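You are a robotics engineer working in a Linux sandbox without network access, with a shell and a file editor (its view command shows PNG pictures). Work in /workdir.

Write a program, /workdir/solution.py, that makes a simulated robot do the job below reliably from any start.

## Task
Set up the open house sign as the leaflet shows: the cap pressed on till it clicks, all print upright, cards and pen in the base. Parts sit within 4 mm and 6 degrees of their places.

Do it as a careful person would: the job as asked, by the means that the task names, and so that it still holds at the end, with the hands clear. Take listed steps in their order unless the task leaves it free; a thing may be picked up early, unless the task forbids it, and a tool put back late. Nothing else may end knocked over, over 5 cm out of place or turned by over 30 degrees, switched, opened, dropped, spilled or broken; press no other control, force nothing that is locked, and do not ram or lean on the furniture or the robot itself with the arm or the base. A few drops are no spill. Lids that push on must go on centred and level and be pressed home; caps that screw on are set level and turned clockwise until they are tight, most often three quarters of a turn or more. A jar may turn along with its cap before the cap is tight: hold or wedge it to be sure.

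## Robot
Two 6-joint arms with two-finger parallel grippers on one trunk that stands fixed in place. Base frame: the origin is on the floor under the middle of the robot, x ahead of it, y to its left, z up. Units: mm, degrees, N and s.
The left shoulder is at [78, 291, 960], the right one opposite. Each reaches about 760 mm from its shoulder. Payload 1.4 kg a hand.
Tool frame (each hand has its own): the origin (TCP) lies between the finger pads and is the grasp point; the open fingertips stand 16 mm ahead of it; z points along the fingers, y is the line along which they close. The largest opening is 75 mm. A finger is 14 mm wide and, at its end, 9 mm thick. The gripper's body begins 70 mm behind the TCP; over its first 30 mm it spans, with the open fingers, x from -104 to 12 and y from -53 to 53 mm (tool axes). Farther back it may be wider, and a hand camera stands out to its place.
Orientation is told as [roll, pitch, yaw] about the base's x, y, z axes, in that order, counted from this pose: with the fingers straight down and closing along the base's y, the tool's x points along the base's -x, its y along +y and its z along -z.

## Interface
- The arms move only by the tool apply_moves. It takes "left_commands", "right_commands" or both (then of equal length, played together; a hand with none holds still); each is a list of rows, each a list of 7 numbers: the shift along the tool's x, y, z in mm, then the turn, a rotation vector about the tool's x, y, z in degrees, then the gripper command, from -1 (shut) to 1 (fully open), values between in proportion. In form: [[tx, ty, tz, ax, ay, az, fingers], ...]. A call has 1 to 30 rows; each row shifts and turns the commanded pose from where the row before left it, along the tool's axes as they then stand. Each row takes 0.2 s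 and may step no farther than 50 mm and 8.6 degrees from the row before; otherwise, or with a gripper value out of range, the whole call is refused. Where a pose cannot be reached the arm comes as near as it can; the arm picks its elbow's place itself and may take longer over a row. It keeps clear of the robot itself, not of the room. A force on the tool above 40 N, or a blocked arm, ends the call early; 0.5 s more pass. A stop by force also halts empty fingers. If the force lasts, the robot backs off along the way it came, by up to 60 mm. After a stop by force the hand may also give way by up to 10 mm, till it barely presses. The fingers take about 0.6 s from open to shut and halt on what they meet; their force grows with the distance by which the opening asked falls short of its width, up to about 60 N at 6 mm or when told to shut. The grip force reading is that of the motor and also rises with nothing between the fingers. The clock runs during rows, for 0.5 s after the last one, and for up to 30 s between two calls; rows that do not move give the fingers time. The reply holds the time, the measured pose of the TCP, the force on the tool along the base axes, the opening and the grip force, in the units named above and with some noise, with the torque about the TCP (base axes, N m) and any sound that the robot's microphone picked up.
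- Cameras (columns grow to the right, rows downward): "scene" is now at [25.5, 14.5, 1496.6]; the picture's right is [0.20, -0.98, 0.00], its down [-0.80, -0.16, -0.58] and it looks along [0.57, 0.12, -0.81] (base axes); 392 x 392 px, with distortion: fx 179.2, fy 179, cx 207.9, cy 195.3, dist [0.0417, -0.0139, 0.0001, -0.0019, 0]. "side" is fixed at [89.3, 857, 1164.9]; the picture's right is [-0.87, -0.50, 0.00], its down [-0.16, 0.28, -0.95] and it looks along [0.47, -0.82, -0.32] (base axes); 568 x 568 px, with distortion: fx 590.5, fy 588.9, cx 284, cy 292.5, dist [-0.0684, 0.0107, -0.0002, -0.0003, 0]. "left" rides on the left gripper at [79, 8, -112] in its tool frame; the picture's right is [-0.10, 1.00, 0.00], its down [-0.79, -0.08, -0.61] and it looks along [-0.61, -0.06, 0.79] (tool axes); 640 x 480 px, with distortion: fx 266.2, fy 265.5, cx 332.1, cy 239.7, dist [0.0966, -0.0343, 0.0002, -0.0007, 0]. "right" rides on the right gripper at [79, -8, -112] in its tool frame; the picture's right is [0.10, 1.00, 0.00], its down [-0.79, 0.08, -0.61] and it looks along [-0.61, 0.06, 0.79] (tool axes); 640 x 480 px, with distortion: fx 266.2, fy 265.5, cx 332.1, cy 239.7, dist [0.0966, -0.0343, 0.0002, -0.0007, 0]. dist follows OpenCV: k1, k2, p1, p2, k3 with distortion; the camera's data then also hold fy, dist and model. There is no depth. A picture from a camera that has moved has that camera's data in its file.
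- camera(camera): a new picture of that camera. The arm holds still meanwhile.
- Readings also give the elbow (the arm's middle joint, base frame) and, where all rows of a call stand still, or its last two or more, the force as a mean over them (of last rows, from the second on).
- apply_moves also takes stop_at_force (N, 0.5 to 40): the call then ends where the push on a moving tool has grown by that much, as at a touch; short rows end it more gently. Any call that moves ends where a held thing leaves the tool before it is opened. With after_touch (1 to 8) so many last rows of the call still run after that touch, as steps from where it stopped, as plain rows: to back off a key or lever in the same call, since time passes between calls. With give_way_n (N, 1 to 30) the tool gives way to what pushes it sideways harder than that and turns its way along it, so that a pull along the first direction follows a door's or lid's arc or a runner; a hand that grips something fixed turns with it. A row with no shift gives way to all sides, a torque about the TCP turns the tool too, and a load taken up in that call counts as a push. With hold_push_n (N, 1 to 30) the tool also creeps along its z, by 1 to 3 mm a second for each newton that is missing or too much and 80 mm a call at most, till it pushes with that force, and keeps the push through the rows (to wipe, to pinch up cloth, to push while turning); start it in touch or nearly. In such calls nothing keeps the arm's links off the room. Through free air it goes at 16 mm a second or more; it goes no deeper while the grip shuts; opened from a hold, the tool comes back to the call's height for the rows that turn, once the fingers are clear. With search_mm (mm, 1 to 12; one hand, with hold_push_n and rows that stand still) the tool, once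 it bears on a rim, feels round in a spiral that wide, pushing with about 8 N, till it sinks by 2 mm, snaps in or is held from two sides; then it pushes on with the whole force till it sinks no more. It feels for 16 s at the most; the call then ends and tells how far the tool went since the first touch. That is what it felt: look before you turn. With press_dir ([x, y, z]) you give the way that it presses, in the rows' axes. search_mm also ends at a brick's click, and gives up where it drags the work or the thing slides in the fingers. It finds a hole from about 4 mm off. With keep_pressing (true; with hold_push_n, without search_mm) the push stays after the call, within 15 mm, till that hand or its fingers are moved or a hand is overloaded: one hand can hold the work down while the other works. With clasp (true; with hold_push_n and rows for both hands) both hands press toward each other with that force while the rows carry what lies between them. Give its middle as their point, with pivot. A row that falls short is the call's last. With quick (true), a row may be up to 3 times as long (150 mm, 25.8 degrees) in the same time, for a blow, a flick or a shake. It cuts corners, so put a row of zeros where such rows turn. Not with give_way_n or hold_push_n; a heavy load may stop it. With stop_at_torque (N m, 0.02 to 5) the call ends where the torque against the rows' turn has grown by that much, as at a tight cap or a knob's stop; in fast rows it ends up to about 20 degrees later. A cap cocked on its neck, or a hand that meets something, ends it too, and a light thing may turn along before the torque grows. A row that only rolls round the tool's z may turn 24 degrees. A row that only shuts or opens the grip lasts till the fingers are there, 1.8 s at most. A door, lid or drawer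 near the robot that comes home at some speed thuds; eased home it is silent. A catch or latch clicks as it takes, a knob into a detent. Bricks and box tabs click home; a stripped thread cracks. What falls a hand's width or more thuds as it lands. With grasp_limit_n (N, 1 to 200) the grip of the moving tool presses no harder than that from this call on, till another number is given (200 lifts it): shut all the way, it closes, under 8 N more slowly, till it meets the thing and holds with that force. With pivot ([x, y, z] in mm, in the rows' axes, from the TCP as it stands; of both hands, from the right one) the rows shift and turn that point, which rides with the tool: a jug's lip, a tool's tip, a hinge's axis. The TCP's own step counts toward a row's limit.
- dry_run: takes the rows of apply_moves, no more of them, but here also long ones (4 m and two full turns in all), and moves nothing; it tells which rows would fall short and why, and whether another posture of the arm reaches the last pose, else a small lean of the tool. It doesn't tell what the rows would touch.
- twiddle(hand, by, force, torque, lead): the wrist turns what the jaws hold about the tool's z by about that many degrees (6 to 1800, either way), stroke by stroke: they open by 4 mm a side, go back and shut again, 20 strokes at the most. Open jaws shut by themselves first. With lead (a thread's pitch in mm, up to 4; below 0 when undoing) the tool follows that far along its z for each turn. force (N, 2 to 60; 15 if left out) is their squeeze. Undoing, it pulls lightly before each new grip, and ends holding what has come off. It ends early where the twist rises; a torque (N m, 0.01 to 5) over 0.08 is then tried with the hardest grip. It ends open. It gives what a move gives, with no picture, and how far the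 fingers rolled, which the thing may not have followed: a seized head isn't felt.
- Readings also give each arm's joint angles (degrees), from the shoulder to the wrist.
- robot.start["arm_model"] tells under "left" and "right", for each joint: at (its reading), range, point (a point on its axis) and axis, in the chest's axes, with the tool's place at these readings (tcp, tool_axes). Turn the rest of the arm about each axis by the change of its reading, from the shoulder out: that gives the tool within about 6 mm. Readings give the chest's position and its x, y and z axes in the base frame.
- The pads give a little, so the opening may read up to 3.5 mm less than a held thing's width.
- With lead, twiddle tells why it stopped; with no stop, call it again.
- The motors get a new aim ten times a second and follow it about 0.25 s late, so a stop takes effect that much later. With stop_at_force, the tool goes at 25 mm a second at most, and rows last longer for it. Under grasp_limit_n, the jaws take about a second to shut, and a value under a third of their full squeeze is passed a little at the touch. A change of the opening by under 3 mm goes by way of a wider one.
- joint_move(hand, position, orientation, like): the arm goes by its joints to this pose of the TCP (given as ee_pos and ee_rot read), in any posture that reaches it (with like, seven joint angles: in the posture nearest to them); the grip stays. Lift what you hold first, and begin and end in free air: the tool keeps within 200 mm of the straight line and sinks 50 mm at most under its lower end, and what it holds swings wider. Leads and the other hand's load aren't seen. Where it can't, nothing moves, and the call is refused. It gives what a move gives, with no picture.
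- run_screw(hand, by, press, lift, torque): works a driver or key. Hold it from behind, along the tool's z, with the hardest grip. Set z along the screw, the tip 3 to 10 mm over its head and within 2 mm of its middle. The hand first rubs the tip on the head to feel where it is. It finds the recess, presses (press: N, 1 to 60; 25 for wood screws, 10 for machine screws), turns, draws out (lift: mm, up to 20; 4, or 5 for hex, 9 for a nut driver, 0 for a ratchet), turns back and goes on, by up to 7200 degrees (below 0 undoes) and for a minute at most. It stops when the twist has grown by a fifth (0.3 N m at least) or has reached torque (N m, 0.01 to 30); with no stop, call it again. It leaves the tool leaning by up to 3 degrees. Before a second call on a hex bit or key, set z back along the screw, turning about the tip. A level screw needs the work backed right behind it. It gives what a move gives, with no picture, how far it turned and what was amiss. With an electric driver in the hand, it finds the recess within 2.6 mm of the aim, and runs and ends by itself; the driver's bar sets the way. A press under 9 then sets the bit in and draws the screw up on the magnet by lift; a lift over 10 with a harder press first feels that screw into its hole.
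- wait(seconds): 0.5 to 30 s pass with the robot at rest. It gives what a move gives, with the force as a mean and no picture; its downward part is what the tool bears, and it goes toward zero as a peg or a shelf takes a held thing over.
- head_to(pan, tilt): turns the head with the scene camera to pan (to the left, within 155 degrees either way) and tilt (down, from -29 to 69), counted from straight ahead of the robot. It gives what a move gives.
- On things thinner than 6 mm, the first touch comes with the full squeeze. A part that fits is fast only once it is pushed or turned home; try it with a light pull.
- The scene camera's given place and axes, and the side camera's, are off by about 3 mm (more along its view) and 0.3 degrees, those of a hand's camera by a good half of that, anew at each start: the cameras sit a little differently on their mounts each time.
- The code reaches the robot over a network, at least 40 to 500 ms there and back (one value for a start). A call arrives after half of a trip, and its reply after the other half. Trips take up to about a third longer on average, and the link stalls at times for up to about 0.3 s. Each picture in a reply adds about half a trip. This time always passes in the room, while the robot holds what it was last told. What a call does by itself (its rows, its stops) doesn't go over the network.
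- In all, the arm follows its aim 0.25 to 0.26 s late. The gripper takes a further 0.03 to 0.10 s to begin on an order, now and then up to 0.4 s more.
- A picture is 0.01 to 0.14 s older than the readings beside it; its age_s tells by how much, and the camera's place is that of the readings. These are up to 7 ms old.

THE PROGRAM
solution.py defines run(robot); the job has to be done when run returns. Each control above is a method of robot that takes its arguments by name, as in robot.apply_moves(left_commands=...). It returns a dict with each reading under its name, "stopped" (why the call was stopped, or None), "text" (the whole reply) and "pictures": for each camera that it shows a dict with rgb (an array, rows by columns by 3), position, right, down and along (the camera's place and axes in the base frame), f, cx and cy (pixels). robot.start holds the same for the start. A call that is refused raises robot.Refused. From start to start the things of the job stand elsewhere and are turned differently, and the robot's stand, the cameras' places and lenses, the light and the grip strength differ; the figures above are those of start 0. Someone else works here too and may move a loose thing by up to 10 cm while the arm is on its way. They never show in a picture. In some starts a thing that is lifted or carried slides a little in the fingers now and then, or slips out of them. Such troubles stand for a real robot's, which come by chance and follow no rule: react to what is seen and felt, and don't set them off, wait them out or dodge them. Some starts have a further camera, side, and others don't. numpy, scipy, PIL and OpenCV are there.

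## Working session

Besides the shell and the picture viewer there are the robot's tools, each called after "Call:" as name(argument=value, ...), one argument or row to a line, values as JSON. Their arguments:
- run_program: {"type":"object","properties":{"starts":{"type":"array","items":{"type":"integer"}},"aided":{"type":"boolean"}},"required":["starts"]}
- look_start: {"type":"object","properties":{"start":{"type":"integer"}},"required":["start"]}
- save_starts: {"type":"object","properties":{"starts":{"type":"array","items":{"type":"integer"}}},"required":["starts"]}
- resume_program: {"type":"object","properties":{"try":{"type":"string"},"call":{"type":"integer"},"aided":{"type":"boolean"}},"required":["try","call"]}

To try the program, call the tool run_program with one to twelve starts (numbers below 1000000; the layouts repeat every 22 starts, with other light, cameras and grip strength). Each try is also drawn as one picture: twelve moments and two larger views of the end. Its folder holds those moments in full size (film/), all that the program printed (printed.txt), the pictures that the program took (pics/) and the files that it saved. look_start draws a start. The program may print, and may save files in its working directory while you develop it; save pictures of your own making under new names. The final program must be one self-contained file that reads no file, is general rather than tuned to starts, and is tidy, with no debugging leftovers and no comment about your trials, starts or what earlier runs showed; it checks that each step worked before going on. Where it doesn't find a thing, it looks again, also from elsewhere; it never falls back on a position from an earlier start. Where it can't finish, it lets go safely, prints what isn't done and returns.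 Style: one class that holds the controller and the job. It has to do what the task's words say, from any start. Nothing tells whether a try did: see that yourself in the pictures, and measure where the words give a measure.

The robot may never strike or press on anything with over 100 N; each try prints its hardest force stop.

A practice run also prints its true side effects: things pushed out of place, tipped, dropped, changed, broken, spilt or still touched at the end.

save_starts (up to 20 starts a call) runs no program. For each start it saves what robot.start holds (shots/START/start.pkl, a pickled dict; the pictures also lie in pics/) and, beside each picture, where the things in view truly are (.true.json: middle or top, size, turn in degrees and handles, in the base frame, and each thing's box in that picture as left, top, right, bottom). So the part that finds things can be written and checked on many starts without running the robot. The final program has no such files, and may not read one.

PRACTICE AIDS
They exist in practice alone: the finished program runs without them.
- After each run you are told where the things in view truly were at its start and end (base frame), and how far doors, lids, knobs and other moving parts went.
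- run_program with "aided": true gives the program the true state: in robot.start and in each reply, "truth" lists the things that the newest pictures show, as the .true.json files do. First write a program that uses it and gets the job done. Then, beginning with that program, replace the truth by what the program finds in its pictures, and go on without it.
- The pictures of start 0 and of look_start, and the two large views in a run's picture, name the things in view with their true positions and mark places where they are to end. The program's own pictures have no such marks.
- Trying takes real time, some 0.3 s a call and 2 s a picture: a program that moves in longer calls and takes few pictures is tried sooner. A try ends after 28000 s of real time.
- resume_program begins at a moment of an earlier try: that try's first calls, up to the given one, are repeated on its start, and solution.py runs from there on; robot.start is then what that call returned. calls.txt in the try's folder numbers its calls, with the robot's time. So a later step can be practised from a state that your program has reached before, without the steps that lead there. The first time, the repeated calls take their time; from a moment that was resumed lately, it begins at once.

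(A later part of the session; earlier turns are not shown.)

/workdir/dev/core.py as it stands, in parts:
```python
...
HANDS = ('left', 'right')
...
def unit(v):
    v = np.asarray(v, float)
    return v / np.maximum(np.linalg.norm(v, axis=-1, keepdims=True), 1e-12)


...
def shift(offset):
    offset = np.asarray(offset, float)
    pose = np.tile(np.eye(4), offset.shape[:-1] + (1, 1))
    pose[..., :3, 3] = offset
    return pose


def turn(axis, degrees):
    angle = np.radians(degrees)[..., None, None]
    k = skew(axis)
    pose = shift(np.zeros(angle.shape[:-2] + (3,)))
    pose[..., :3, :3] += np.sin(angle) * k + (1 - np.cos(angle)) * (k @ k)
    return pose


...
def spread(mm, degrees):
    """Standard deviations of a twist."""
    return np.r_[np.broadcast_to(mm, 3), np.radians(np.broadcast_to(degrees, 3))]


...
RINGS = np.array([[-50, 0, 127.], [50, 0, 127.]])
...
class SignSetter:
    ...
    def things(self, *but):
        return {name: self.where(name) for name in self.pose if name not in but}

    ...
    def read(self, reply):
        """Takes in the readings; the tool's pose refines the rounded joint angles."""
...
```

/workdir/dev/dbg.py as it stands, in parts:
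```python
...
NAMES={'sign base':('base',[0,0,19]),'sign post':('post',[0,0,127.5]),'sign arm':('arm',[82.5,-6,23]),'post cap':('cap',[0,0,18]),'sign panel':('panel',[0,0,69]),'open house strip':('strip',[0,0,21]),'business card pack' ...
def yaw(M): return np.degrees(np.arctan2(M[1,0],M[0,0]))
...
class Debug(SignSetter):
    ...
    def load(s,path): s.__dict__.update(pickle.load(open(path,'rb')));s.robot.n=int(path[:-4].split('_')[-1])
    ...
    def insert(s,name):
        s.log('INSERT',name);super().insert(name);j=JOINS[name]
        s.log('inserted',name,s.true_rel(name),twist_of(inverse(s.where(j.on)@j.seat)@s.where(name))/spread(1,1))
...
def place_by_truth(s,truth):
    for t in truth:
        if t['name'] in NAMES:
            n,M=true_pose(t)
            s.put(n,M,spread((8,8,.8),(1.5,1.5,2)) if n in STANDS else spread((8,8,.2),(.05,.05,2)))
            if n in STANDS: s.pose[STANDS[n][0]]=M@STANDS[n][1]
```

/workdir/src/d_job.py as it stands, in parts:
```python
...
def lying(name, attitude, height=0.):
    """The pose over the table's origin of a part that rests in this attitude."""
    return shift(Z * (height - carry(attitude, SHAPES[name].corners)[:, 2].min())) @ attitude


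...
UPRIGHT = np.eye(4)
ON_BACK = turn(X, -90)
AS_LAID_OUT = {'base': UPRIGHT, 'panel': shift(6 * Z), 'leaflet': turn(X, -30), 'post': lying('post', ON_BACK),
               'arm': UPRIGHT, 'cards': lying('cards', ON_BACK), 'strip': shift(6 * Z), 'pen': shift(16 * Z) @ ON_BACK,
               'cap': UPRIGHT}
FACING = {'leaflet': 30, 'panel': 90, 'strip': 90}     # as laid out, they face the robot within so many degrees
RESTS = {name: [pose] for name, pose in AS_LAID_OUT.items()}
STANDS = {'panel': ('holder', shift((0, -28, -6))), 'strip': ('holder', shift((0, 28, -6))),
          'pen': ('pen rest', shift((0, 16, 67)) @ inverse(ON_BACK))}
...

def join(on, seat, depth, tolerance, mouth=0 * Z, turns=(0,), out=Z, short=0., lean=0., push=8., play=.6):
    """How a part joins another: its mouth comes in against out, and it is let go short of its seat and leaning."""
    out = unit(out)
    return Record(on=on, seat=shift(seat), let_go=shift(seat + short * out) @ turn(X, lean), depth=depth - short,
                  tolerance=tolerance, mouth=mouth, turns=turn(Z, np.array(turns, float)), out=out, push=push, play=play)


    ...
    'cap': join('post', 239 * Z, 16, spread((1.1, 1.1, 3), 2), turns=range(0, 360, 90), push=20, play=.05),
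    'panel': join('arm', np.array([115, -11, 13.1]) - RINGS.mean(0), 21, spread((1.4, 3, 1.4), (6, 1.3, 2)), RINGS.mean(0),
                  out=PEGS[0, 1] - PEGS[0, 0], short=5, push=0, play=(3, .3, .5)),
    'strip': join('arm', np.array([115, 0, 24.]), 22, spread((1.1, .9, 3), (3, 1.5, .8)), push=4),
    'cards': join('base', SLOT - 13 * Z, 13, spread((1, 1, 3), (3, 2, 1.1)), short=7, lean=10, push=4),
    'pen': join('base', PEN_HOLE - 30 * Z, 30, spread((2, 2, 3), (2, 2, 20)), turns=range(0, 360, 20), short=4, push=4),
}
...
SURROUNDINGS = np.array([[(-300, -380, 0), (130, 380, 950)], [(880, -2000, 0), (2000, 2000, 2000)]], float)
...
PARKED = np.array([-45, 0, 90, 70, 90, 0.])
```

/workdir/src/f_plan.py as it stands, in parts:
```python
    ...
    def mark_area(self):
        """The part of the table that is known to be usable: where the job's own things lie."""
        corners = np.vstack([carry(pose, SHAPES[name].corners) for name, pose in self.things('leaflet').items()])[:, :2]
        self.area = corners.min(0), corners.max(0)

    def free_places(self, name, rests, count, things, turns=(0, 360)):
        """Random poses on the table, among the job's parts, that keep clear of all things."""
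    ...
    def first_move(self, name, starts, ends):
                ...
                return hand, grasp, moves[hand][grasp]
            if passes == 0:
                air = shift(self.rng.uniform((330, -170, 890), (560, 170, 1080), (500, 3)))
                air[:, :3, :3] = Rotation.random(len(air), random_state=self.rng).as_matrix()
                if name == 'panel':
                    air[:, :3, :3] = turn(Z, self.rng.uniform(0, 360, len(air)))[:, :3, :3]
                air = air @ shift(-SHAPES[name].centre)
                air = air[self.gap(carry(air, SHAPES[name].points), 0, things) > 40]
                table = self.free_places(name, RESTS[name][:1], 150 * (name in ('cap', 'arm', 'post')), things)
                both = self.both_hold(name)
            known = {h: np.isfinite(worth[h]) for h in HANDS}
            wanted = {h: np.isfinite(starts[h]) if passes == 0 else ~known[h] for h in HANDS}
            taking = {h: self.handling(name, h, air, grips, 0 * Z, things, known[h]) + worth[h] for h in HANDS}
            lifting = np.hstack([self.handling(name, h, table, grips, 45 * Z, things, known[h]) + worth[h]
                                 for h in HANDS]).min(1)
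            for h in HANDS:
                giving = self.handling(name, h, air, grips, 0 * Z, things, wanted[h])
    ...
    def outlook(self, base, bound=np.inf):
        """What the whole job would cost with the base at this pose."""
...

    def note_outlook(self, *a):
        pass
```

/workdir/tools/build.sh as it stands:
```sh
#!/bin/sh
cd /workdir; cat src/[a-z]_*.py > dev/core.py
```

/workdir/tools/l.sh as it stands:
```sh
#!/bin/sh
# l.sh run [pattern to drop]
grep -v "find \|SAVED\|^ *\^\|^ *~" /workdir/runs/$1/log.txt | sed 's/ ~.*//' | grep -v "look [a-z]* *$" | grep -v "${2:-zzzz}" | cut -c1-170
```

```bash
cd /workdir; for r in 015_start1 017_start1 017_start12 017_start4 018_start12; do echo == $r; sh tools/l.sh $r | grep -i "push cap\|REPLY\|inserted\|Error\|Setback\|END" | cut -c1-200; done; sh tools/l.sh 019_start1 | sed -n 120,230p
```

```text
== 015_start1
[130] push cap F 0 along 16.8 [ 0.8 -1.7  0. ] [-0.5 -0.8  0.1] force [1.72, -4.46, 3.89] lag [-0.6 -1.2  1.6 -1.2 -1.6 -0.8]
[131] push cap F 2 along 2.7 [0.2 2.6 0. ] [ 0.9  1.  -0. ] force [2.78, -2.9, 1.86] lag [-0.1 -1.7  1.1 -0.1 -1.4 -0.4]
[132] push cap F 0 along 1.9 [ 3.1 -0.5  0. ] [-0.2 -0.7  0. ] force [3.81, -1.66, 3.57] lag [ 0.5 -1.5  1.6 -0.9  0.7  1.1]
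[133] push cap F 2 along 1.5 [ 2.6 -0.7  0. ] [-0.3 -1.2 -0.1] force [2.8, -3.47, 5.28] lag [-0.3 -0.6  1.4  0.9 -2.3 -0.1]
[134] push cap F 4 along 1.7 [3.2 0.  0. ] [-0.4 -0.7  0.1] force [2.22, -3.97, 6.31] lag [-0.1 -0.5  2.3  1.5 -2.7 -0.3]
[135] push cap F 6 along 2.1 [ 3.2 -1.1  0. ] [-0.7 -0.9  0.1] force [1.74, -3.47, 7.8] lag [-0.2  0.   2.7  2.9 -3.6 -0.4]
[136] REPLY apply_moves None ['heard: snap'] snap
[136] push cap F 8 along 1.0 [3.4 0.7 0. ] [-0.6 -1.   0. ] force [1.43, -2.76, 9.37] lag [-0.1  0.8  2.7  4.5 -4.3 -0.1]
[140] inserted cap TRUE [3.1 1.4 0. ] yaw 0 tilt 1 [ 3.  -0.1  0.4 -0.   0.   0.1]
    raise Setback('it is not where it was')
core.Setback: it is not where it was
[144] END real 89 cpu 8 sim 298
== 017_start1
[3] REPLY apply_moves None ["left joints allow a turn about the tool's z of: [120.0, -120.0]"] None
[4] REPLY apply_moves None ["right joints allow a turn about the tool's z of: [120.0, -120.0]"] None
[5] REPLY apply_moves None ["left joints allow a turn about the tool's z of: [120.0, -110.0]"] None
[6] REPLY apply_moves None ["left joints allow a turn about the tool's z of: [130.0, -110.0]"] None
[7] REPLY apply_moves None ["left joints allow a turn about the tool's z of: [120.0, -120.0]"] None
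[8] REPLY apply_moves None ["left joints allow a turn about the tool's z of: [120.0, -110.0]"] None
[9] REPLY apply_moves None ["left joints allow a turn about the tool's z of: [120.0, -120.0]"] None
[10] REPLY apply_moves None ["left joints allow a turn about the tool's z of: [70.0, -170.0]"] None
[11] REPLY apply_moves None ["left joints allow a turn about the tool's z of: [60.0, -170.0]"] None
[12] REPLY apply_moves None ["left joints allow a turn about the tool's z of: [70.0, -160.0]"] None
[13] REPLY apply_moves None ["left joints allow a turn about the tool's z of: [70.0, -170.0]"] None
[14] REPLY apply_moves None ["left joints allow a turn about the tool's z of: [70.0, -160.0]"] None
[15] REPLY apply_moves None ["left joints allow a turn about the tool's z of: [180.0, -50.0]"] None
[16] REPLY apply_moves None ["left joints allow a turn about the tool's z of: [180.0, -50.0]"] None
[17] REPLY apply_moves None ["left joints allow a turn about the tool's z of: [170.0, -50.0]"] None
[18] REPLY apply_moves None ["left joints allow a turn about the tool's z of: [180.0, -50.0]"] None
[19] REPLY apply_moves None ["left joints allow a turn about the tool's z of: [180.0, -50.0]"] None
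[20] REPLY apply_moves None ["left joints allow a turn about the tool's z of: [80.0, -160.0]"] None
[21] REPLY apply_moves None ["left joints allow a turn about the tool's z of: [80.0, -160.0]"] None
[22] REPLY apply_moves None ["left joints allow a turn about the tool's z of: [80.0, -150.0]"] None
[23] REPLY apply_moves None ["left joints allow a turn about the tool's z of: [80.0, -160.0]"] None
[24] REPLY apply_moves None ["left joints allow a turn about the tool's z of: [80.0, -150.0]"] None
[25] REPLY apply_moves None ["left joints allow a turn about the tool's z of: [130.0, -110.0]"] None
[26] REPLY apply_moves None ["left joints allow a turn about the tool's z of: [130.0, -110.0]"] None
[27] REPLY apply_moves None ["left joints allow a turn about the tool's z of: [120.0, -120.0]"] None
[28] REPLY apply_moves None ["left joints allow a turn about the tool's z of: [130.0, -110.0]"] None
[29] REPLY apply_moves None ["left joints allow a turn about the tool's z of: [120.0, -120.0]"] None
[30] REPLY apply_moves None ["left joints allow a turn about the tool's z of: [130.0, -110.0]"] None
[31] REPLY apply_moves None ["left joints allow a turn about the tool's z of: [140.0, -100.0]"] None
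[32] REPLY apply_moves None ["left joints allow a turn about the tool's z of: [130.0, -110.0]"] None
[33] REPLY apply_moves None ["left joints allow a turn about the tool's z of: [130.0, -100.0]"] None
[34] REPLY apply_moves None ["left joints allow a turn about the tool's z of: [130.0, -110.0]"] None
[35] REPLY apply_moves None ["left joints allow a turn about the tool's z of: [130.0, -120.0]"] None
[36] REPLY apply_moves None ["left joints allow a turn about the tool's z of: [140.0, -110.0]"] None
[37] REPLY apply_moves None ["left joints allow a turn about the tool's z of: [130.0, -120.0]"] None
[38] REPLY apply_moves None ["left joints allow a turn about the tool's z of: [130.0, -110.0]"] None
[39] REPLY apply_moves None ["left joints allow a turn about the tool's z of: [130.0, -120.0]"] None
[40] REPLY apply_moves None ["left joints allow a turn about the tool's z of: [130.0, -110.0]"] None
[41] REPLY apply_moves None ["left joints allow a turn about the tool's z of: [130.0, -100.0]"] None
[42] REPLY apply_moves None ["left joints allow a turn about the tool's z of: [130.0, -110.0]"] None
[43] REPLY apply_moves None ["left joints allow a turn about the tool's z of: [130.0, -110.0]"] None
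[44] REPLY apply_moves None ["left joints allow a turn about the tool's z of: [130.0, -110.0]"] None
[45] REPLY apply_moves None ["left joints allow a turn about the tool's z of: [170.0, -70.0]"] None
[46] REPLY apply_moves None ["left joints allow a turn about the tool's z of: [160.0, -80.0]"] None
[47] REPLY apply_moves None ["left joints allow a turn about the tool's z of: [170.0, -70.0]"] None
[48] REPLY apply_moves None ["left joints allow a turn about the tool's z of: [160.0, -80.0]"] None
[49] REPLY apply_moves None ["left joints allow a turn about the tool's z of: [170.0, -70.0]"] None
[50] REPLY apply_moves None ["left joints allow a turn about the tool's z of: [120.0, -120.0]"] None
[51] REPLY apply_moves None ["left joints allow a turn about the tool's z of: [110.0, -120.0]"] None
[52] REPLY apply_moves None ["left joints allow a turn about the tool's z of: [120.0, -110.0]"] None
[53] REPLY apply_moves None ["left joints allow a turn about the tool's z of: [110.0, -120.0]"] None
[54] REPLY apply_moves None ["left joints allow a turn about the tool's z of: [120.0, -110.0]"] None
[55] REPLY apply_moves None ["left joints allow a turn about the tool's z of: [190.0, -50.0]"] None
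[56] REPLY apply_moves None ["left joints allow a turn about the tool's z of: [190.0, -50.0]"] None
[57] REPLY apply_moves None ["left joints allow a turn about the tool's z of: [180.0, -50.0]"] None
[58] REPLY apply_moves None ["left joints allow a turn about the tool's z of: [190.0, -50.0]"] None
[59] REPLY apply_moves None ["left joints allow a turn about the tool's z of: [180.0, -50.0]"] None
[60] REPLY apply_moves None ["left joints allow a turn about the tool's z of: [150.0, -90.0]"] None
[61] REPLY apply_moves None ["left joints allow a turn about the tool's z of: [150.0, -80.0]"] None
[62] REPLY apply_moves None ["left joints allow a turn about the tool's z of: [150.0, -90.0]"] None
[63] REPLY apply_moves None ["left joints allow a turn about the tool's z of: [150.0, -80.0]"] None
[64] REPLY apply_moves None ["left joints allow a turn about the tool's z of: [150.0, -90.0]"] None
[65] REPLY apply_moves None ["left joints allow a turn about the tool's z of: [100.0, -140.0]"] None
[66] REPLY apply_moves None ["left joints allow a turn about the tool's z of: [110.0, -140.0]"] None
[67] REPLY apply_moves None ["left joints allow a turn about the tool's z of: [100.0, -140.0]"] None
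[68] REPLY apply_moves None ["left joints allow a turn about the tool's z of: [100.0, -140.0]"] None
[69] REPLY apply_moves None ["left joints allow a turn about the tool's z of: [100.0, -140.0]"] None
[70] REPLY apply_moves None ["left joints allow a turn about the tool's z of: [90.0, -140.0]"] None
[71] REPLY apply_moves None ["left joints allow a turn about the tool's z of: [90.0, -140.0]"] None
[72] REPLY apply_moves None ["left joints allow a turn about the tool's z of: [100.0, -130.0]"] None
[73] REPLY apply_moves None ["left joints allow a turn about the tool's z of: [90.0, -140.0]"] None
[74] REPLY apply_moves None ["left joints allow a turn about the tool's z of: [90.0, -130.0]"] None
[75] REPLY apply_moves None ["left joints allow a turn about the tool's z of: [90.0, -140.0]"] None
[76] REPLY apply_moves None ["left joints allow a turn about the tool's z of: [120.0, -120.0]"] None
[77] REPLY apply_moves None ["left joints allow a turn about the tool's z of: [120.0, -120.0]"] None
[78] REPLY apply_moves None ["right joints allow a turn about the tool's z of: [110.0, -120.0]"] None
[79] REPLY apply_moves None ["right joints allow a turn about the tool's z of: [120.0, -120.0]"] None
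[80] REPLY apply_moves None ["right joints allow a turn about the tool's z of: [110.0, -120.0]"] None
[81] REPLY apply_moves None ["right joints allow a turn about the tool's z of: [120.0, -120.0]"] None
[82] REPLY apply_moves None ["right joints allow a turn about the tool's z of: [110.0, -120.0]"] None
[83] REPLY apply_moves None ["right joints allow a turn about the tool's z of: [210.0, -30.0]"] None
[84] REPLY apply_moves None ["right joints allow a turn about the tool's z of: [210.0, -30.0]"] None
[85] REPLY apply_moves None ["right joints allow a turn about the tool's z of: [220.0, -20.0]"] None
[86] REPLY apply_moves None ["right joints allow a turn about the tool's z of: [210.0, -30.0]"] None
[87] REPLY apply_moves None ["right joints allow a turn about the tool's z of: [210.0, -20.0]"] None
[88] REPLY apply_moves None ["right joints allow a turn about the tool's z of: [190.0, -40.0]"] None
[89] REPLY apply_moves None ["right joints allow a turn about the tool's z of: [190.0, -50.0]"] None
[90] REPLY apply_moves None ["right joints allow a turn about the tool's z of: [190.0, -40.0]"] None
[91] REPLY apply_moves None ["right joints allow a turn about the tool's z of: [190.0, -50.0]"] None
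[92] REPLY apply_moves None ["right joints allow a turn about the tool's z of: [190.0, -40.0]"] None
[93] REPLY apply_moves None ["right joints allow a turn about the tool's z of: [50.0, -180.0]"] None
[94] REPLY apply_moves None ["right joints allow a turn about the tool's z of: [50.0, -190.0]"] None
[95] REPLY apply_moves None ["right joints allow a turn about the tool's z of: [50.0, -190.0]"] None
[96] REPLY apply_moves None ["right joints allow a turn about the tool's z of: [60.0, -180.0]"] None
[97] REPLY apply_moves None ["right joints allow a turn about the tool's z of: [50.0, -190.0]"] None
[98] REPLY apply_moves None ["right joints allow a turn about the tool's z of: [60.0, -180.0]"] None
[99] REPLY apply_moves None ["right joints allow a turn about the tool's z of: [160.0, -70.0]"] None
[100] REPLY apply_moves None ["right joints allow a turn about the tool's z of: [160.0, -80.0]"] None
[101] REPLY apply_moves None ["right joints allow a turn about the tool's z of: [170.0, -70.0]"] None
[102] REPLY apply_moves None ["right joints allow a turn about the tool's z of: [160.0, -70.0]"] None
[103] REPLY apply_moves None ["right joints allow a turn about the tool's z of: [170.0, -70.0]"] None
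[104] REPLY apply_moves None ["right joints allow a turn about the tool's z of: [130.0, -100.0]"] None
[105] REPLY apply_moves None ["right joints allow a turn about the tool's z of: [140.0, -100.0]"] None
[106] REPLY apply_moves None ["right joints allow a turn about the tool's z of: [130.0, -110.0]"] None
[107] REPLY apply_moves None ["right joints allow a turn about the tool's z of: [140.0, -100.0]"] None
[108] REPLY apply_moves None ["right joints allow a turn about the tool's z of: [130.0, -110.0]"] None
[109] REPLY apply_moves None ["right joints allow a turn about the tool's z of: [140.0, -90.0]"] None
[110] REPLY apply_moves None ["right joints allow a turn about the tool's z of: [140.0, -80.0]"] None
[111] REPLY apply_moves None ["right joints allow a turn about the tool's z of: [140.0, -90.0]"] None
[112] REPLY apply_moves None ["right joints allow a turn about the tool's z of: [140.0, -90.0]"] None
[113] REPLY apply_moves None ["right joints allow a turn about the tool's z of: [140.0, -90.0]"] None
[114] REPLY apply_moves None ["right joints allow a turn about the tool's z of: [170.0, -80.0]"] None
[115] REPLY apply_moves None ["right joints allow a turn about the tool's z of: [160.0, -80.0]"] None
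[116] REPLY apply_moves None ["right joints allow a turn about the tool's z of: [170.0, -70.0]"] None
[117] REPLY apply_moves None ["right joints allow a turn about the tool's z of: [160.0, -80.0]"] None
[118] REPLY apply_moves None ["right joints allow a turn about the tool's z of: [170.0, -80.0]"] None
[119] REPLY apply_moves None ["right joints allow a turn about the tool's z of: [170.0, -70.0]"] None
[120] REPLY apply_moves None ["right joints allow a turn about the tool's z of: [170.0, -60.0]"] None
[121] REPLY apply_moves None ["right joints allow a turn about the tool's z of: [160.0, -70.0]"] None
[122] REPLY apply_moves None ["right joints allow a turn about the tool's z of: [170.0, -60.0]"] None
[123] REPLY apply_moves None ["right joints allow a turn about the tool's z of: [160.0, -70.0]"] None
[124] REPLY apply_moves None ["right joints allow a turn about the tool's z of: [150.0, -90.0]"] None
[125] REPLY apply_moves None ["right joints allow a turn about the tool's z of: [160.0, -90.0]"] None
[126] REPLY apply_moves None ["right joints allow a turn about the tool's z of: [150.0, -90.0]"] None
[127] REPLY apply_moves None ["right joints allow a turn about the tool's z of: [150.0, -90.0]"] None
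[128] REPLY apply_moves None ["right joints allow a turn about the tool's z of: [150.0, -90.0]"] None
[129] REPLY apply_moves None ["right joints allow a turn about the tool's z of: [160.0, -80.0]"] None
[130] REPLY apply_moves None ["right joints allow a turn about the tool's z of: [160.0, -80.0]"] None
[131] REPLY apply_moves None ["right joints allow a turn about the tool's z of: [150.0, -80.0]"] None
[132] REPLY apply_moves None ["right joints allow a turn about the tool's z of: [160.0, -80.0]"] None
[133] REPLY apply_moves None ["right joints allow a turn about the tool's z of: [150.0, -80.0]"] None
[134] REPLY apply_moves None ["right joints allow a turn about the tool's z of: [20.0, -220.0]"] None
[135] REPLY apply_moves None ["right joints allow a turn about the tool's z of: [20.0, -220.0]"] None
[136] REPLY apply_moves None ["right joints allow a turn about the tool's z of: [20.0, -220.0]"] None
[137] REPLY apply_moves None ["right joints allow a turn about the tool's z of: [30.0, -210.0]"] None
[138] REPLY apply_moves None ["right joints allow a turn about the tool's z of: [20.0, -220.0]"] None
[139] REPLY apply_moves None ["right joints allow a turn about the tool's z of: [30.0, -210.0]"] None
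[140] REPLY apply_moves None ["right joints allow a turn about the tool's z of: [190.0, -50.0]"] None
< truncated lines 153-379 >
...joints allow a turn about the tool's z of: [170.0, -70.0]"] None
[66] REPLY apply_moves None ["left joints allow a turn about the tool's z of: [150.0, -90.0]"] None
[67] REPLY apply_moves None ["left joints allow a turn about the tool's z of: [150.0, -80.0]"] None
[68] REPLY apply_moves None ["left joints allow a turn about the tool's z of: [140.0, -90.0]"] None
[69] REPLY apply_moves None ["left joints allow a turn about the tool's z of: [150.0, -80.0]"] None
[70] REPLY apply_moves None ["left joints allow a turn about the tool's z of: [150.0, -90.0]"] None
[71] REPLY apply_moves None ["left joints allow a turn about the tool's z of: [200.0, -30.0]"] None
[72] REPLY apply_moves None ["left joints allow a turn about the tool's z of: [200.0, -30.0]"] None
[73] REPLY apply_moves None ["left joints allow a turn about the tool's z of: [200.0, -40.0]"] None
[74] REPLY apply_moves None ["left joints allow a turn about the tool's z of: [200.0, -30.0]"] None
[75] REPLY apply_moves None ["left joints allow a turn about the tool's z of: [200.0, -40.0]"] None
[76] REPLY apply_moves None ["left joints allow a turn about the tool's z of: [120.0, -120.0]"] None
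[77] REPLY apply_moves None ["right joints allow a turn about the tool's z of: [60.0, -170.0]"] None
[78] REPLY apply_moves None ["right joints allow a turn about the tool's z of: [60.0, -180.0]"] None
[79] REPLY apply_moves None ["right joints allow a turn about the tool's z of: [70.0, -170.0]"] None
[80] REPLY apply_moves None ["right joints allow a turn about the tool's z of: [60.0, -170.0]"] None
[81] REPLY apply_moves None ["right joints allow a turn about the tool's z of: [70.0, -170.0]"] None
[82] REPLY apply_moves None ["right joints allow a turn about the tool's z of: [110.0, -130.0]"] None
[83] REPLY apply_moves None ["right joints allow a turn about the tool's z of: [100.0, -130.0]"] None
[84] REPLY apply_moves None ["right joints allow a turn about the tool's z of: [110.0, -130.0]"] None
[85] REPLY apply_moves None ["right joints allow a turn about the tool's z of: [110.0, -130.0]"] None
[86] REPLY apply_moves None ["right joints allow a turn about the tool's z of: [110.0, -130.0]"] None
[87] REPLY apply_moves None ["right joints allow a turn about the tool's z of: [40.0, -190.0]"] None
[88] REPLY apply_moves None ["right joints allow a turn about the tool's z of: [50.0, -190.0]"] None
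[89] REPLY apply_moves None ["right joints allow a turn about the tool's z of: [40.0, -200.0]"] None
[90] REPLY apply_moves None ["right joints allow a turn about the tool's z of: [40.0, -190.0]"] None
[91] REPLY apply_moves None ["right joints allow a turn about the tool's z of: [40.0, -190.0]"] None
[92] REPLY apply_moves None ["right joints allow a turn about the tool's z of: [50.0, -180.0]"] None
[93] REPLY apply_moves None ["right joints allow a turn about the tool's z of: [60.0, -180.0]"] None
[94] REPLY apply_moves None ["right joints allow a turn about the tool's z of: [50.0, -190.0]"] None
[95] REPLY apply_moves None ["right joints allow a turn about the tool's z of: [60.0, -180.0]"] None
[96] REPLY apply_moves None ["right joints allow a turn about the tool's z of: [50.0, -190.0]"] None
[97] REPLY apply_moves None ["right joints allow a turn about the tool's z of: [30.0, -200.0]"] None
[98] REPLY apply_moves None ["right joints allow a turn about the tool's z of: [40.0, -200.0]"] None
[99] REPLY apply_moves None ["right joints allow a turn about the tool's z of: [30.0, -210.0]"] None
[100] REPLY apply_moves None ["right joints allow a turn about the tool's z of: [40.0, -200.0]"] None
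[101] REPLY apply_moves None ["right joints allow a turn about the tool's z of: [30.0, -210.0]"] None
[102] REPLY apply_moves None ["right joints allow a turn about the tool's z of: [170.0, -60.0]"] None
[103] REPLY apply_moves None ["right joints allow a turn about the tool's z of: [190.0, -50.0]"] None
[104] REPLY apply_moves None ["right joints allow a turn about the tool's z of: [180.0, -60.0]"] None
[105] REPLY apply_moves None ["right joints allow a turn about the tool's z of: [190.0, -50.0]"] None
[106] REPLY apply_moves None ["right joints allow a turn about the tool's z of: [180.0, -60.0]"] None
[107] REPLY apply_moves None ["right joints allow a turn about the tool's z of: [190.0, -50.0]"] None
[108] REPLY apply_moves None ["right joints allow a turn about the tool's z of: [100.0, -130.0]"] None
[109] REPLY apply_moves None ["right joints allow a turn about the tool's z of: [100.0, -130.0]"] None
[110] REPLY apply_moves None ["right joints allow a turn about the tool's z of: [100.0, -120.0]"] None
[111] REPLY apply_moves None ["right joints allow a turn about the tool's z of: [100.0, -130.0]"] None
[112] REPLY apply_moves None ["right joints allow a turn about the tool's z of: [100.0, -120.0]"] None
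[113] REPLY apply_moves None ["right joints allow a turn about the tool's z of: [80.0, -160.0]"] None
[114] REPLY apply_moves None ["right joints allow a turn about the tool's z of: [80.0, -170.0]"] None
[115] REPLY apply_moves None ["right joints allow a turn about the tool's z of: [80.0, -160.0]"] None
[116] REPLY apply_moves None ["right joints allow a turn about the tool's z of: [80.0, -160.0]"] None
[117] REPLY apply_moves None ["right joints allow a turn about the tool's z of: [80.0, -160.0]"] None
[118] REPLY apply_moves None ["right joints allow a turn about the tool's z of: [130.0, -110.0]"] None
[119] REPLY apply_moves None ["right joints allow a turn about the tool's z of: [120.0, -120.0]"] None
[120] REPLY apply_moves None ["right joints allow a turn about the tool's z of: [130.0, -110.0]"] None
[121] REPLY apply_moves None ["right joints allow a turn about the tool's z of: [120.0, -110.0]"] None
[122] REPLY apply_moves None ["right joints allow a turn about the tool's z of: [130.0, -110.0]"] None
[123] REPLY apply_moves None ["right joints allow a turn about the tool's z of: [170.0, -60.0]"] None
[124] REPLY apply_moves None ["right joints allow a turn about the tool's z of: [170.0, -60.0]"] None
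[125] REPLY apply_moves None ["right joints allow a turn about the tool's z of: [170.0, -70.0]"] None
[126] REPLY apply_moves None ["right joints allow a turn about the tool's z of: [180.0, -60.0]"] None
[127] REPLY apply_moves None ["right joints allow a turn about the tool's z of: [170.0, -70.0]"] None
[128] REPLY apply_moves None ["right joints allow a turn about the tool's z of: [170.0, -60.0]"] None
[129] REPLY apply_moves None ["right joints allow a turn about the tool's z of: [70.0, -170.0]"] None
[130] REPLY apply_moves None ["right joints allow a turn about the tool's z of: [70.0, -170.0]"] None
[131] REPLY apply_moves None ["right joints allow a turn about the tool's z of: [80.0, -160.0]"] None
[132] REPLY apply_moves None ["right joints allow a turn about the tool's z of: [70.0, -170.0]"] None
[133] REPLY apply_moves None ["right joints allow a turn about the tool's z of: [80.0, -160.0]"] None
[134] REPLY apply_moves None ["right joints allow a turn about the tool's z of: [100.0, -140.0]"] None
[135] REPLY apply_moves None ["right joints allow a turn about the tool's z of: [100.0, -130.0]"] None
[136] REPLY apply_moves None ["right joints allow a turn about the tool's z of: [100.0, -140.0]"] None
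[137] REPLY apply_moves None ["right joints allow a turn about the tool's z of: [100.0, -130.0]"] None
[138] REPLY apply_moves None ["right joints allow a turn about the tool's z of: [100.0, -140.0]"] None
[139] REPLY apply_moves None ["right joints allow a turn about the tool's z of: [170.0, -60.0]"] None
[140] REPLY apply_moves None ["right joints allow a turn about the tool's z of: [180.0, -60.0]"] None
[141] REPLY apply_moves None ["right joints allow a turn about the tool's z of: [170.0, -70.0]"] None
[142] REPLY apply_moves None ["right joints allow a turn about the tool's z of: [180.0, -60.0]"] None
[143] REPLY apply_moves None ["right joints allow a turn about the tool's z of: [170.0, -70.0]"] None
[144] REPLY apply_moves None ["right joints allow a turn about the tool's z of: [120.0, -110.0]"] None
[145] REPLY apply_moves None ["right joints allow a turn about the tool's z of: [120.0, -110.0]"] None
[146] REPLY apply_moves None ["right joints allow a turn about the tool's z of: [130.0, -100.0]"] None
[147] REPLY apply_moves None ["right joints allow a turn about the tool's z of: [120.0, -110.0]"] None
[148] REPLY apply_moves None ["right joints allow a turn about the tool's z of: [130.0, -100.0]"] None
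[149] REPLY apply_moves None ["right joints allow a turn about the tool's z of: [120.0, -120.0]"] None
[149] END real 221 cpu 6 sim 402
== 018_start12
[354] END real 140 cpu 2 sim 311
[306] push cards F -1 along 7.3 [3.2 4.  0. ] [-0.5 -0.9  0.5] lag [ 0.   2.6  0.7 -1.4 -0.9 -0.8]
[307] push cards F 0 along 6.8 [4.6 3.2 0. ] [-0.5 -1.3  0.2] lag [ 0.   2.5  0.4  1.6 -1.1 -0.9]
[308] push cards F 2 along 6.8 [4.4 5.  0. ] [ 0.6 -1.2  0.6] lag [ 0.1 -0.8  1.5  2.9 -1.5 -0.6]
[309] push cards F 4 along 6.8 [2.6 3.8 0. ] [ 0.4 -0.8  0.7] lag [ 0.2 -0.1  2.2  3.9 -1.5 -0.5]
[310] look right base 0.83[-3.   1.   0.1] cards 0.93[-2.5  0.9  0.6]
[310]    offset 6.4 [3.8 2.6 0. ] [ 0.3 -1.2  0.7] doubt 0.55
[311] look left base 0.88[-2.6  0.2  0.2] cards 0.98[-2.8 -0.3  1.1]
[311]    offset 6.9 [3.  2.4 0. ] [ 0.2 -1.2  0.6] doubt 0.32
[313] look right base 0.79[-0.4 -2.2  0.2] cards 0.93[-0.5 -2.6  0.9]
[313]    offset 12.6 [-2.4  2.8  0. ] [0.  0.2 0.5] doubt 0.37
[314] look left base 0.86[-2.1 -0.4 -0.6] cards 0.93[-1.6 -1.2  0. ]
[314]    offset 12.6 [-1.9  2.3  0. ] [-0.1  0.4  0.6] doubt 1.19
[316] settle right 2 miss [ 0.7  0.7 -0.2  0.3 -0.   0.2]
[317] look right base 0.72[-2.1 -0.4 -0.4] cards 0.65[-2.5 -2.  -0.5]
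[317]    offset 8.8 [-0.7 -1.2  0. ] [-0.4  0.1 -0. ] doubt 0.44
[318] look left base 0.84[-2.2 -0.4 -0.2] cards 0.98[-1.5 -1.9  0.7]
[318]    offset 9.8 [ 0.5 -1.5  0. ] [-0.6 -0.1 -0.2] doubt 1.29
[321] settle right 3 miss [ 0.6 -0.8  0.1  0.  -0.3 -0.3]
[322] look right base 0.64[-2.1 -0.5 -0.2] cards 0.91[-1.3 -1.   0.5]
[322]    offset 8.5 [-1.1  1.1  0. ] [-0.   0.5  0.1] doubt 0.35
[323] look left base 0.83[-2.1 -0.4 -0.2] cards 0.94[-1.6 -1.5  0.1]
[323]    offset 8.1 [-1.6  0.6  0. ] [-0.4  0.6  0.4] doubt 1.06
[330] settle right 7 miss [-0.1  1.   0.6  0.3 -0.1  0.2]
[331] push cards F -1 along 6.7 [ 2.8 -0.2  0. ] [-0.8 -0.3  0.1] lag [-0.2  2.4 -0.5 -1.7 -1.3 -0.6]
[332] push cards F 0 along 6.9 [4.9 1.1 0. ] [-0.3 -0.6  0.1] lag [-0.1  2.5 -0.5 -1.2 -1.2 -0.8]
[333] push cards F 2 along 5.9 [4.4 2.9 0. ] [ 0.2 -0.8  0.4] lag [ 0.2 -1.1  2.2  1.8 -1.4 -0.6]
[334] push cards F 4 along 5.8 [2.5 3.3 0. ] [-0.1 -1.2  0.6] lag [ 0.1 -0.1  1.9  4.  -2.2 -0.5]
[335] look right base 0.90[-3.7  1.2 -0.1] cards 0.95[-2.9  0.4  0.2]
[335]    offset 6.2 [3.9 1.8 0. ] [ 0.3 -1.2 -0.1] doubt 0.60
[336] look left base 0.88[-2.9  0.2  0.7] cards 1.00[-2.1 -1.7  0.6]
[336]    offset 5.9 [3.6 0.8 0. ] [-0.  -1.5  0.6] doubt 1.35
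[338] look right base 0.89[-2.7 -1.1  0.1] cards 0.93[-1.5 -2.4  0.7]
[338]    offset 19.5 [1.2 2.9 0. ] [-0.  -0.5 -0.8] doubt 0.52
[339] look left base 0.77[-2.6 -0.3  0.1] cards 0.93[-1.7 -1.8  0.9]
[339]    offset 19.7 [0.8 2.8 0. ] [ 0.1 -0.4 -0.8] doubt 0.34
[341] settle right 2 miss [ 0.2  0.1 -0.2  0.4 -0.1  0.2]
[342] look right base 0.74[-2.5 -0.3  0.1] cards 0.93[-1.9 -1.4  0.8]
[342]    offset 9.5 [-0.4 -0.   0. ] [-1.1  0.1 -0.3] doubt 0.33
[343] look left base 0.83[-2.5 -0.3  0.1] cards 0.83[-1.9 -1.3  0.8]
[343]    offset 9.5 [-0.4  0.   0. ] [-1.1  0.2 -0.2] doubt 0.28
[344] push cards F -1 along 5.3 [1.1 1.1 0. ] [-1.1 -0.1 -0.1] lag [-0.3  2.1 -0.7 -1.6 -1.  -1.1]
[345] push cards F -1 along 5.2 [1.4 0.7 0. ] [-1.  -0.  -0.1] lag [-0.2  2.5 -0.7 -1.6 -0.9 -1. ]
[346] push cards F 0 along 5.1 [1.8 0.9 0. ] [-0.8 -0.1 -0.4] lag [-0.2  2.5 -0.8 -1.4 -0.9 -1.1]
[347] push cards F 2 along 5.5 [0.9 2.7 0. ] [ 0.7 -0.5  0.3] lag [ 0.2 -0.2  0.8 -0.1 -0.9 -0.9]
[348] push cards F 4 along 0.1 [-0.8 -0.1  0. ] [ 0.1  0.2 -0.3] lag [ 0.3 -0.4  2.   0.6  0.4 -1.3]
[349] look right base 0.87[-2.9  0.1  0.1] cards 0.88[-3.  -1.2  0.4]
[349]    offset 0.2 [-1.6 -0.4  0. ] [ 0.2  0.4 -0.6] doubt 1.03
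[350] look left base 0.86[-2.7  0.2  0.1] cards 0.73[-2.3 -0.8  0.3]
[350]    offset 0.1 [-0.8 -0.2  0. ] [ 0.4  0.2 -0.5] doubt 0.39
[351] grip right 32.0 -> 32.1 0.4
[353] look right cards 0.83[-2.3 -0.4  0.4]
[354] look left cards 0.84[-2.3 -0.4  0.4]
[354] inserted cards TRUE [-0.9  0.4 -1.5] yaw 1 tilt 0 [-0.6 -0.3 -1.2 -0.3 -0.3  1.3]
[354] TAKE pen right 5
[357] look right pen 0.77[-7.1 -0.7  1.1]
[359] look right pen 0.70[-7.1 -0.8  1.4]
[361] look right pen 0.70[-7.3 -0.7  1.5]
[362] settle right 1 miss [-0.2  0.1 -0.2  0.1 -0.1 -0.2]
[363] grip right 0 -> 10.3 52.8
[365] look right pen 0.93[-7.  -1.2  1.8]
[365] in hand [ 1.1  0.6  0.3 -0.1 -1.3  0.3] width 10.3 lag [ 0.4 -1.5 -1.5  0.9 -0.9  0.9]
[365] INSERT pen
[368] look right pen 0.75[-3.  -0.9 -0.3]
[370] watch left from [ -4.5 244.1  92.3] doubt 2.23
[371] look left base 0.84[-2.7  1.1  0.1] pen 0.72[-2.3  0.8  0.4]
[371]    offset 44.3 [-4.5  1.5  0. ] [-1.5  0.2  0.6] doubt 2.24
[374] watch left from [ 44.8 137.4 233.6] doubt 2.31
[375] look left base 0.92[-2.6  0.7  0.2] pen 0.82[-1.9  0.9 -0.4]
[375]    offset 28.4 [-3.2  2.5  0. ] [0.3 0.1 0.1] doubt 0.95
[377] watch left from [-191.3  176.   107.4] doubt 1.02
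[378] look left base 0.95[-2.6  1.   0.2] pen 0.00[-2.  -0.3 -0.3]
[378]    offset 34.4 [0.5 0.6 0. ] [-0.1 -0.   0.3] doubt 1.00
[380] look right base 0.84[-2.5  0.8  0.2] pen 0.58[-1.5 -0.1  0.2]
[380]    offset 30.0 [-1.9 -0.7  0. ] [-0.2  0.3  0.4] doubt 0.95
[381] look left base 0.94[-2.5  0.8  0.2] pen 0.00[-2.5 -0.1 -0.8]
[381]    offset 30.0 [-1.8 -0.7  0. ] [-0.2  0.3  0.4] doubt 0.95
[382] push pen F -1 along 24.9 [-0.   0.9  0. ] [ 0.1 -0.4  0.3] lag [-0.4  2.2 -0.1 -1.6  0.7  0.8]
[383] push pen F -1 along 18.7 [ 0.1 -0.2  0. ] [ 0.2 -0.5  0.1] lag [-0.4  2.4 -0.4 -1.3  1.   0.7]
[384] push pen F -1 along 17.3 [ 0.3 -0.4  0. ] [ 0.2 -0.5 -0.1] lag [-0.4  2.9 -0.4 -2.4  0.7  0.7]
[385] push pen F 0 along 17.0 [-0.1 -0.1  0. ] [ 0.3 -0.4 -0.1] lag [-0.4  3.1 -0.4  0.   0.8  1. ]
[387] push pen F 2 along 1.3 [-3.2 -2.3  0. ] [-0.1  0.8 -0.1] lag [ 0.2 -1.3  0.6  1.1  1.   0.7]
[388] push pen F -1 along -4.7 [-2.9 -1.9  0. ] [ 0.2  0.2 -0.3] lag [ 0.1  2.3 -0.1 -1.9  0.7  0.7]
[389] look right base 0.95[-2.7  2.   0.2] pen 0.00[-2.9  1.  -0.3]
[389]    offset -4.5 [-1.4 -1.5  0. ] [0.2 0.3 0.3] doubt 3.86
[390] look left base 0.82[-2.7  1.2  0.2] pen 0.00[-2.7  0.6 -0.3]
[390]    offset -4.6 [-1.1 -1.4  0. ] [0.1 0.3 0.2] doubt 3.85
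[391] grip right 35.5 -> 35.3 0.1
[393] look right pen 0.78[-1.5  2.1  0.4]
[394] look left pen 0.00[-1.5  2.1  0.4]
[394] inserted pen TRUE [ 0.1 -1.8 -3. ] yaw -46 tilt 4 [-0.2  0.5 -2.9  2.   1.5 -0. ]
[394] END real 460 cpu 81 sim 814
```

View /workdir/runs/019_start1/film.png

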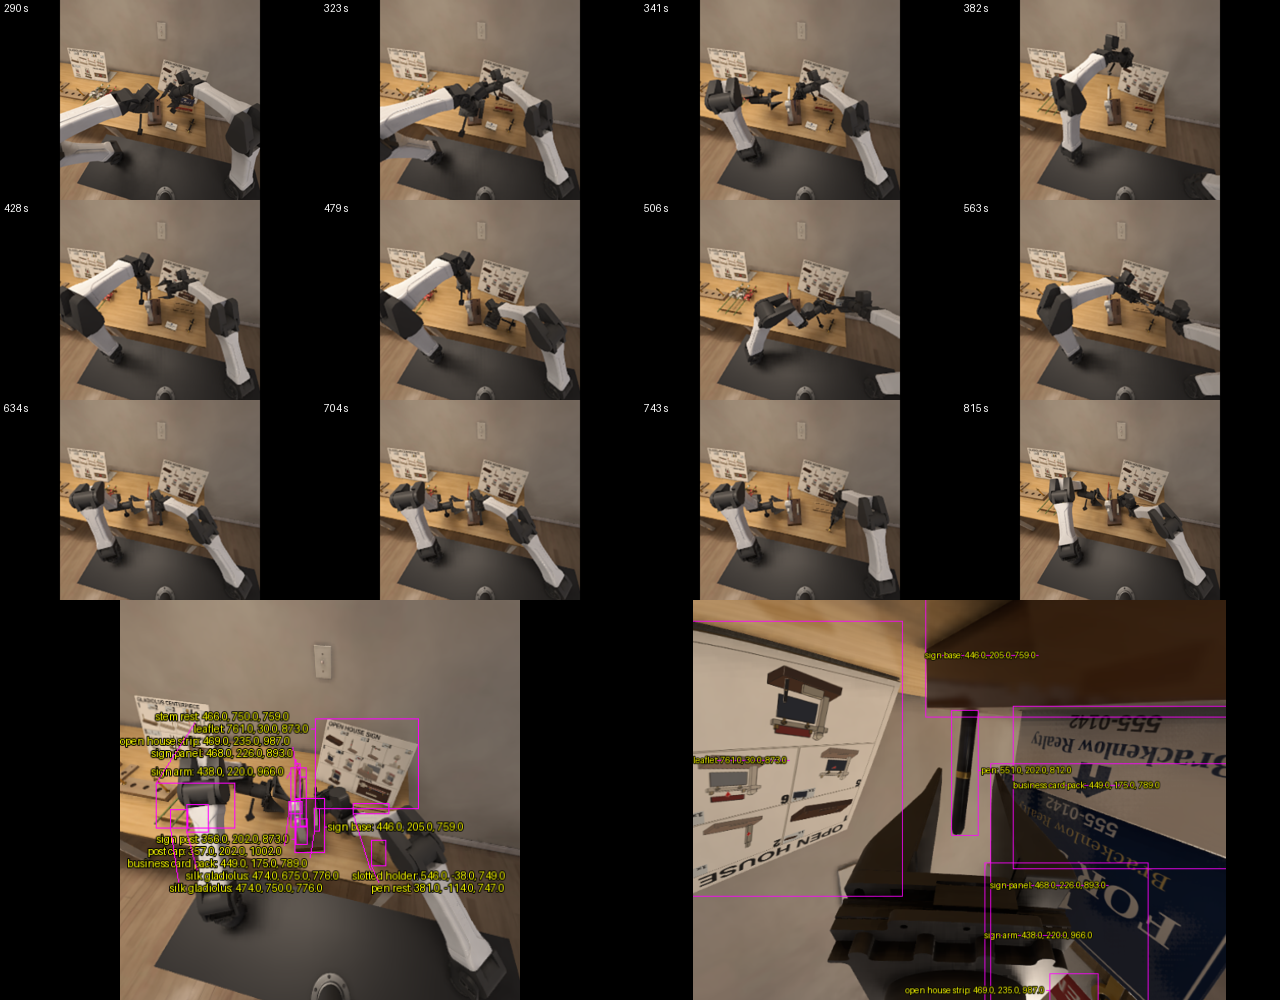

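```bash
cd /workdir; cp -r src /tmp/src_c4; python3 - <<'EOF'
import re
def sub(f,a,b,n=1):
    s=open(f).read(); assert s.count(a)>=1,(f,a); open(f,'w').write(s.replace(a,b,n))
d='src/d_job.py'
sub(d,"RESTS = {name: [pose] for name, pose in AS_LAID_OUT.items()}\n",
"""FALLEN = {'arm': [turn(Y, 2.7) @ ON_BACK, turn(X, 135), turn(X, 180)], 'cap': [turn(X, -84.4), turn(X, 180)],
          'panel': [ON_BACK], 'strip': [ON_BACK], 'cards': [UPRIGHT, turn(Y, 90)], 'pen': [ON_BACK]}
RESTS = {name: [pose] + [lying(name, attitude) for attitude in FALLEN.get(name, [])] for name, pose in AS_LAID_OUT.items()}
""")
sub(d,"""def join(on, seat, depth, tolerance, mouth=0 * Z, turns=(0,), out=Z, short=0., lean=0., push=8., play=.6):
    \"\"\"How a part joins another: its mouth comes in against out, and it is let go short of its seat and leaning.\"\"\"
    out = unit(out)
    return Record(on=on, seat=shift(seat), let_go=shift(seat + short * out) @ turn(X, lean), depth=depth - short,
                  tolerance=tolerance, mouth=mouth, turns=turn(Z, np.array(turns, float)), out=out, push=push, play=play)
""","""def join(on, seat, depth, tolerance, mouth=0 * Z, turns=(0,), out=Z, short=0., drop=0., lean=0., push=8., play=.6):
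    \"\"\"How a part joins another: its mouth comes in against out; it is let go short of its seat, over it and leaning.\"\"\"
    out = unit(out)
    return Record(on=on, seat=shift(seat), let_go=shift(seat + short * out + drop * Z) @ turn(X, lean), depth=depth - short,
                  tolerance=tolerance, mouth=mouth, turns=turn(Z, np.array(turns, float)), out=out, push=push, play=play)
""")
sub(d,"np.array([115, -11, 13.1]) - RINGS.mean(0), 21,","np.array([115, -9.7, 9.8]) - RINGS.mean(0), 22.4,")
sub(d,"short=5, push=0,","short=6, drop=2.9, push=0,")
sub(d,"SLOT - 13 * Z, 13, spread((1, 1, 3), (3, 2, 1.1)), short=7,","SLOT - 14.5 * Z, 14.5, spread((1, 1, 3), (3, 2, 1.1)), short=8.5,")
sub(d,"PEN_HOLE - 30 * Z, 30, spread((2, 2, 3), (2, 2, 20)), turns=range(0, 360, 20), short=4,","PEN_HOLE - 33 * Z, 33, spread((2, 2, 3), (2, 2, 20)), turns=range(0, 360, 20), short=6,")
f='src/f_plan.py'
sub(f,"(name in ('cap', 'arm', 'post'))","(name in ('base', 'post', 'arm', 'cap'))")
sub(f,"""    def note_outlook(self""","""    def better_place(self):
        \"\"\"A place for the base that makes the job easier by more than the trouble of moving it, or None.\"\"\"
        best, bound = None, self.outlook(self.pose['base']) - 8
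        for place in self.free_places('base', [UPRIGHT], 150, self.things(), (-165, -15)):
            cost = self.outlook(place, bound)
            if cost < bound:
                best, bound = place, cost
        return best

    def note_outlook(self""")
EOF
cat > tools/plan3.py <<'EOF'
import os; os.environ['OMP_NUM_THREADS']='1'
import sys,glob;sys.path.insert(0,'/workdir/dev')
from dbg import *
import json
def truth(n):
    out={}
    for k in (n,n+22):
        for f in glob.glob(f'/workdir/shots/{k}/pics/*.true.json'):
            d=json.load(open(f))
            for t in (d if isinstance(d,list) else d.get('things',d)): out.setdefault(t['name'],t)
        if len([1 for x in out if x in NAMES])==8: break
    return out
def make(n):
    s=SignSetter(Record(start=pickle.load(open(f'/workdir/shots/{n}/start.pkl','rb'))))
    for h in HANDS: s.aim[h]=s.q[h]=PARKED
    T=truth(n);place_by_truth(s,T.values());s.keep_out=SURROUNDINGS
    L=[t for t in T.values() if t['name']=='leaflet']
    if L:
        t=L[0];s.lf=t
    s.mark_area();return s,T
if __name__=='__main__':
    for n in range(22):
        s,T=make(n);print(n,len(s.pose),T.get('leaflet',{}).get('centre'),T.get('leaflet',{}).get('yaw'),T['sign base']['centre'],T['sign base']['yaw'])
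EOF
sh tools/build.sh; python3 tools/plan3.py; python3 -c "
import pickle,sys;sys.path.insert(0,'dev')
from dbg import *
for n in (100,101,102,110,111):
    d=pickle.load(open('runs/022_start%d/found.pkl'%n,'rb'));print(n%22,d['pose']['leaflet'][:3,3],yaw(d['pose']['leaflet']))"
```

```text
0 10 None None [569.0, 104.0, 759.0] -88.0
1 10 None None [447.0, 206.0, 759.0] 17.0
2 10 None None [394.0, 176.0, 759.0] -6.0
3 10 None None [517.0, 172.0, 759.0] 175.0
4 10 None None [427.0, 219.0, 759.0] -177.0
5 10 None None [571.0, 182.0, 759.0] -149.0
6 10 None None [555.0, 35.0, 759.0] 57.0
7 10 None None [414.0, 217.0, 759.0] 54.0
8 10 None None [463.0, 206.0, 759.0] -152.0
9 10 None None [506.0, 53.0, 759.0] 111.0
10 10 None None [513.0, 95.0, 759.0] -93.0
11 10 None None [432.0, 212.0, 759.0] -147.0
12 10 None None [537.0, 47.0, 759.0] -89.0
13 10 None None [490.0, 204.0, 759.0] 33.0
14 10 None None [531.0, 176.0, 759.0] -23.0
15 10 [686.0, 180.0, 873.0] -90.0 [420.0, 218.0, 759.0] -146.0
16 10 [724.0, -21.0, 873.0] -94.0 [450.0, 149.0, 759.0] -12.0
17 10 None None [568.0, 58.0, 759.0] -83.0
18 10 None None [556.0, 99.0, 759.0] 141.0
19 10 None None [514.0, 136.0, 759.0] -11.0
20 10 [719.0, 83.0, 873.0] -89.0 [460.0, 196.0, 759.0] -174.0
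21 10 None None [467.0, 180.0, 759.0] 11.0
12 [744.4 -63.  740.6] -95.17724864032633
13 [750.5  94.1 740.7] -97.07333359935424
14 [693.5 221.9 740.3] -89.91214851537096
0 [697.5 -81.7 740.8] -87.837484062769
1 [672.2  55.  739.7] -105.09804429183977
```

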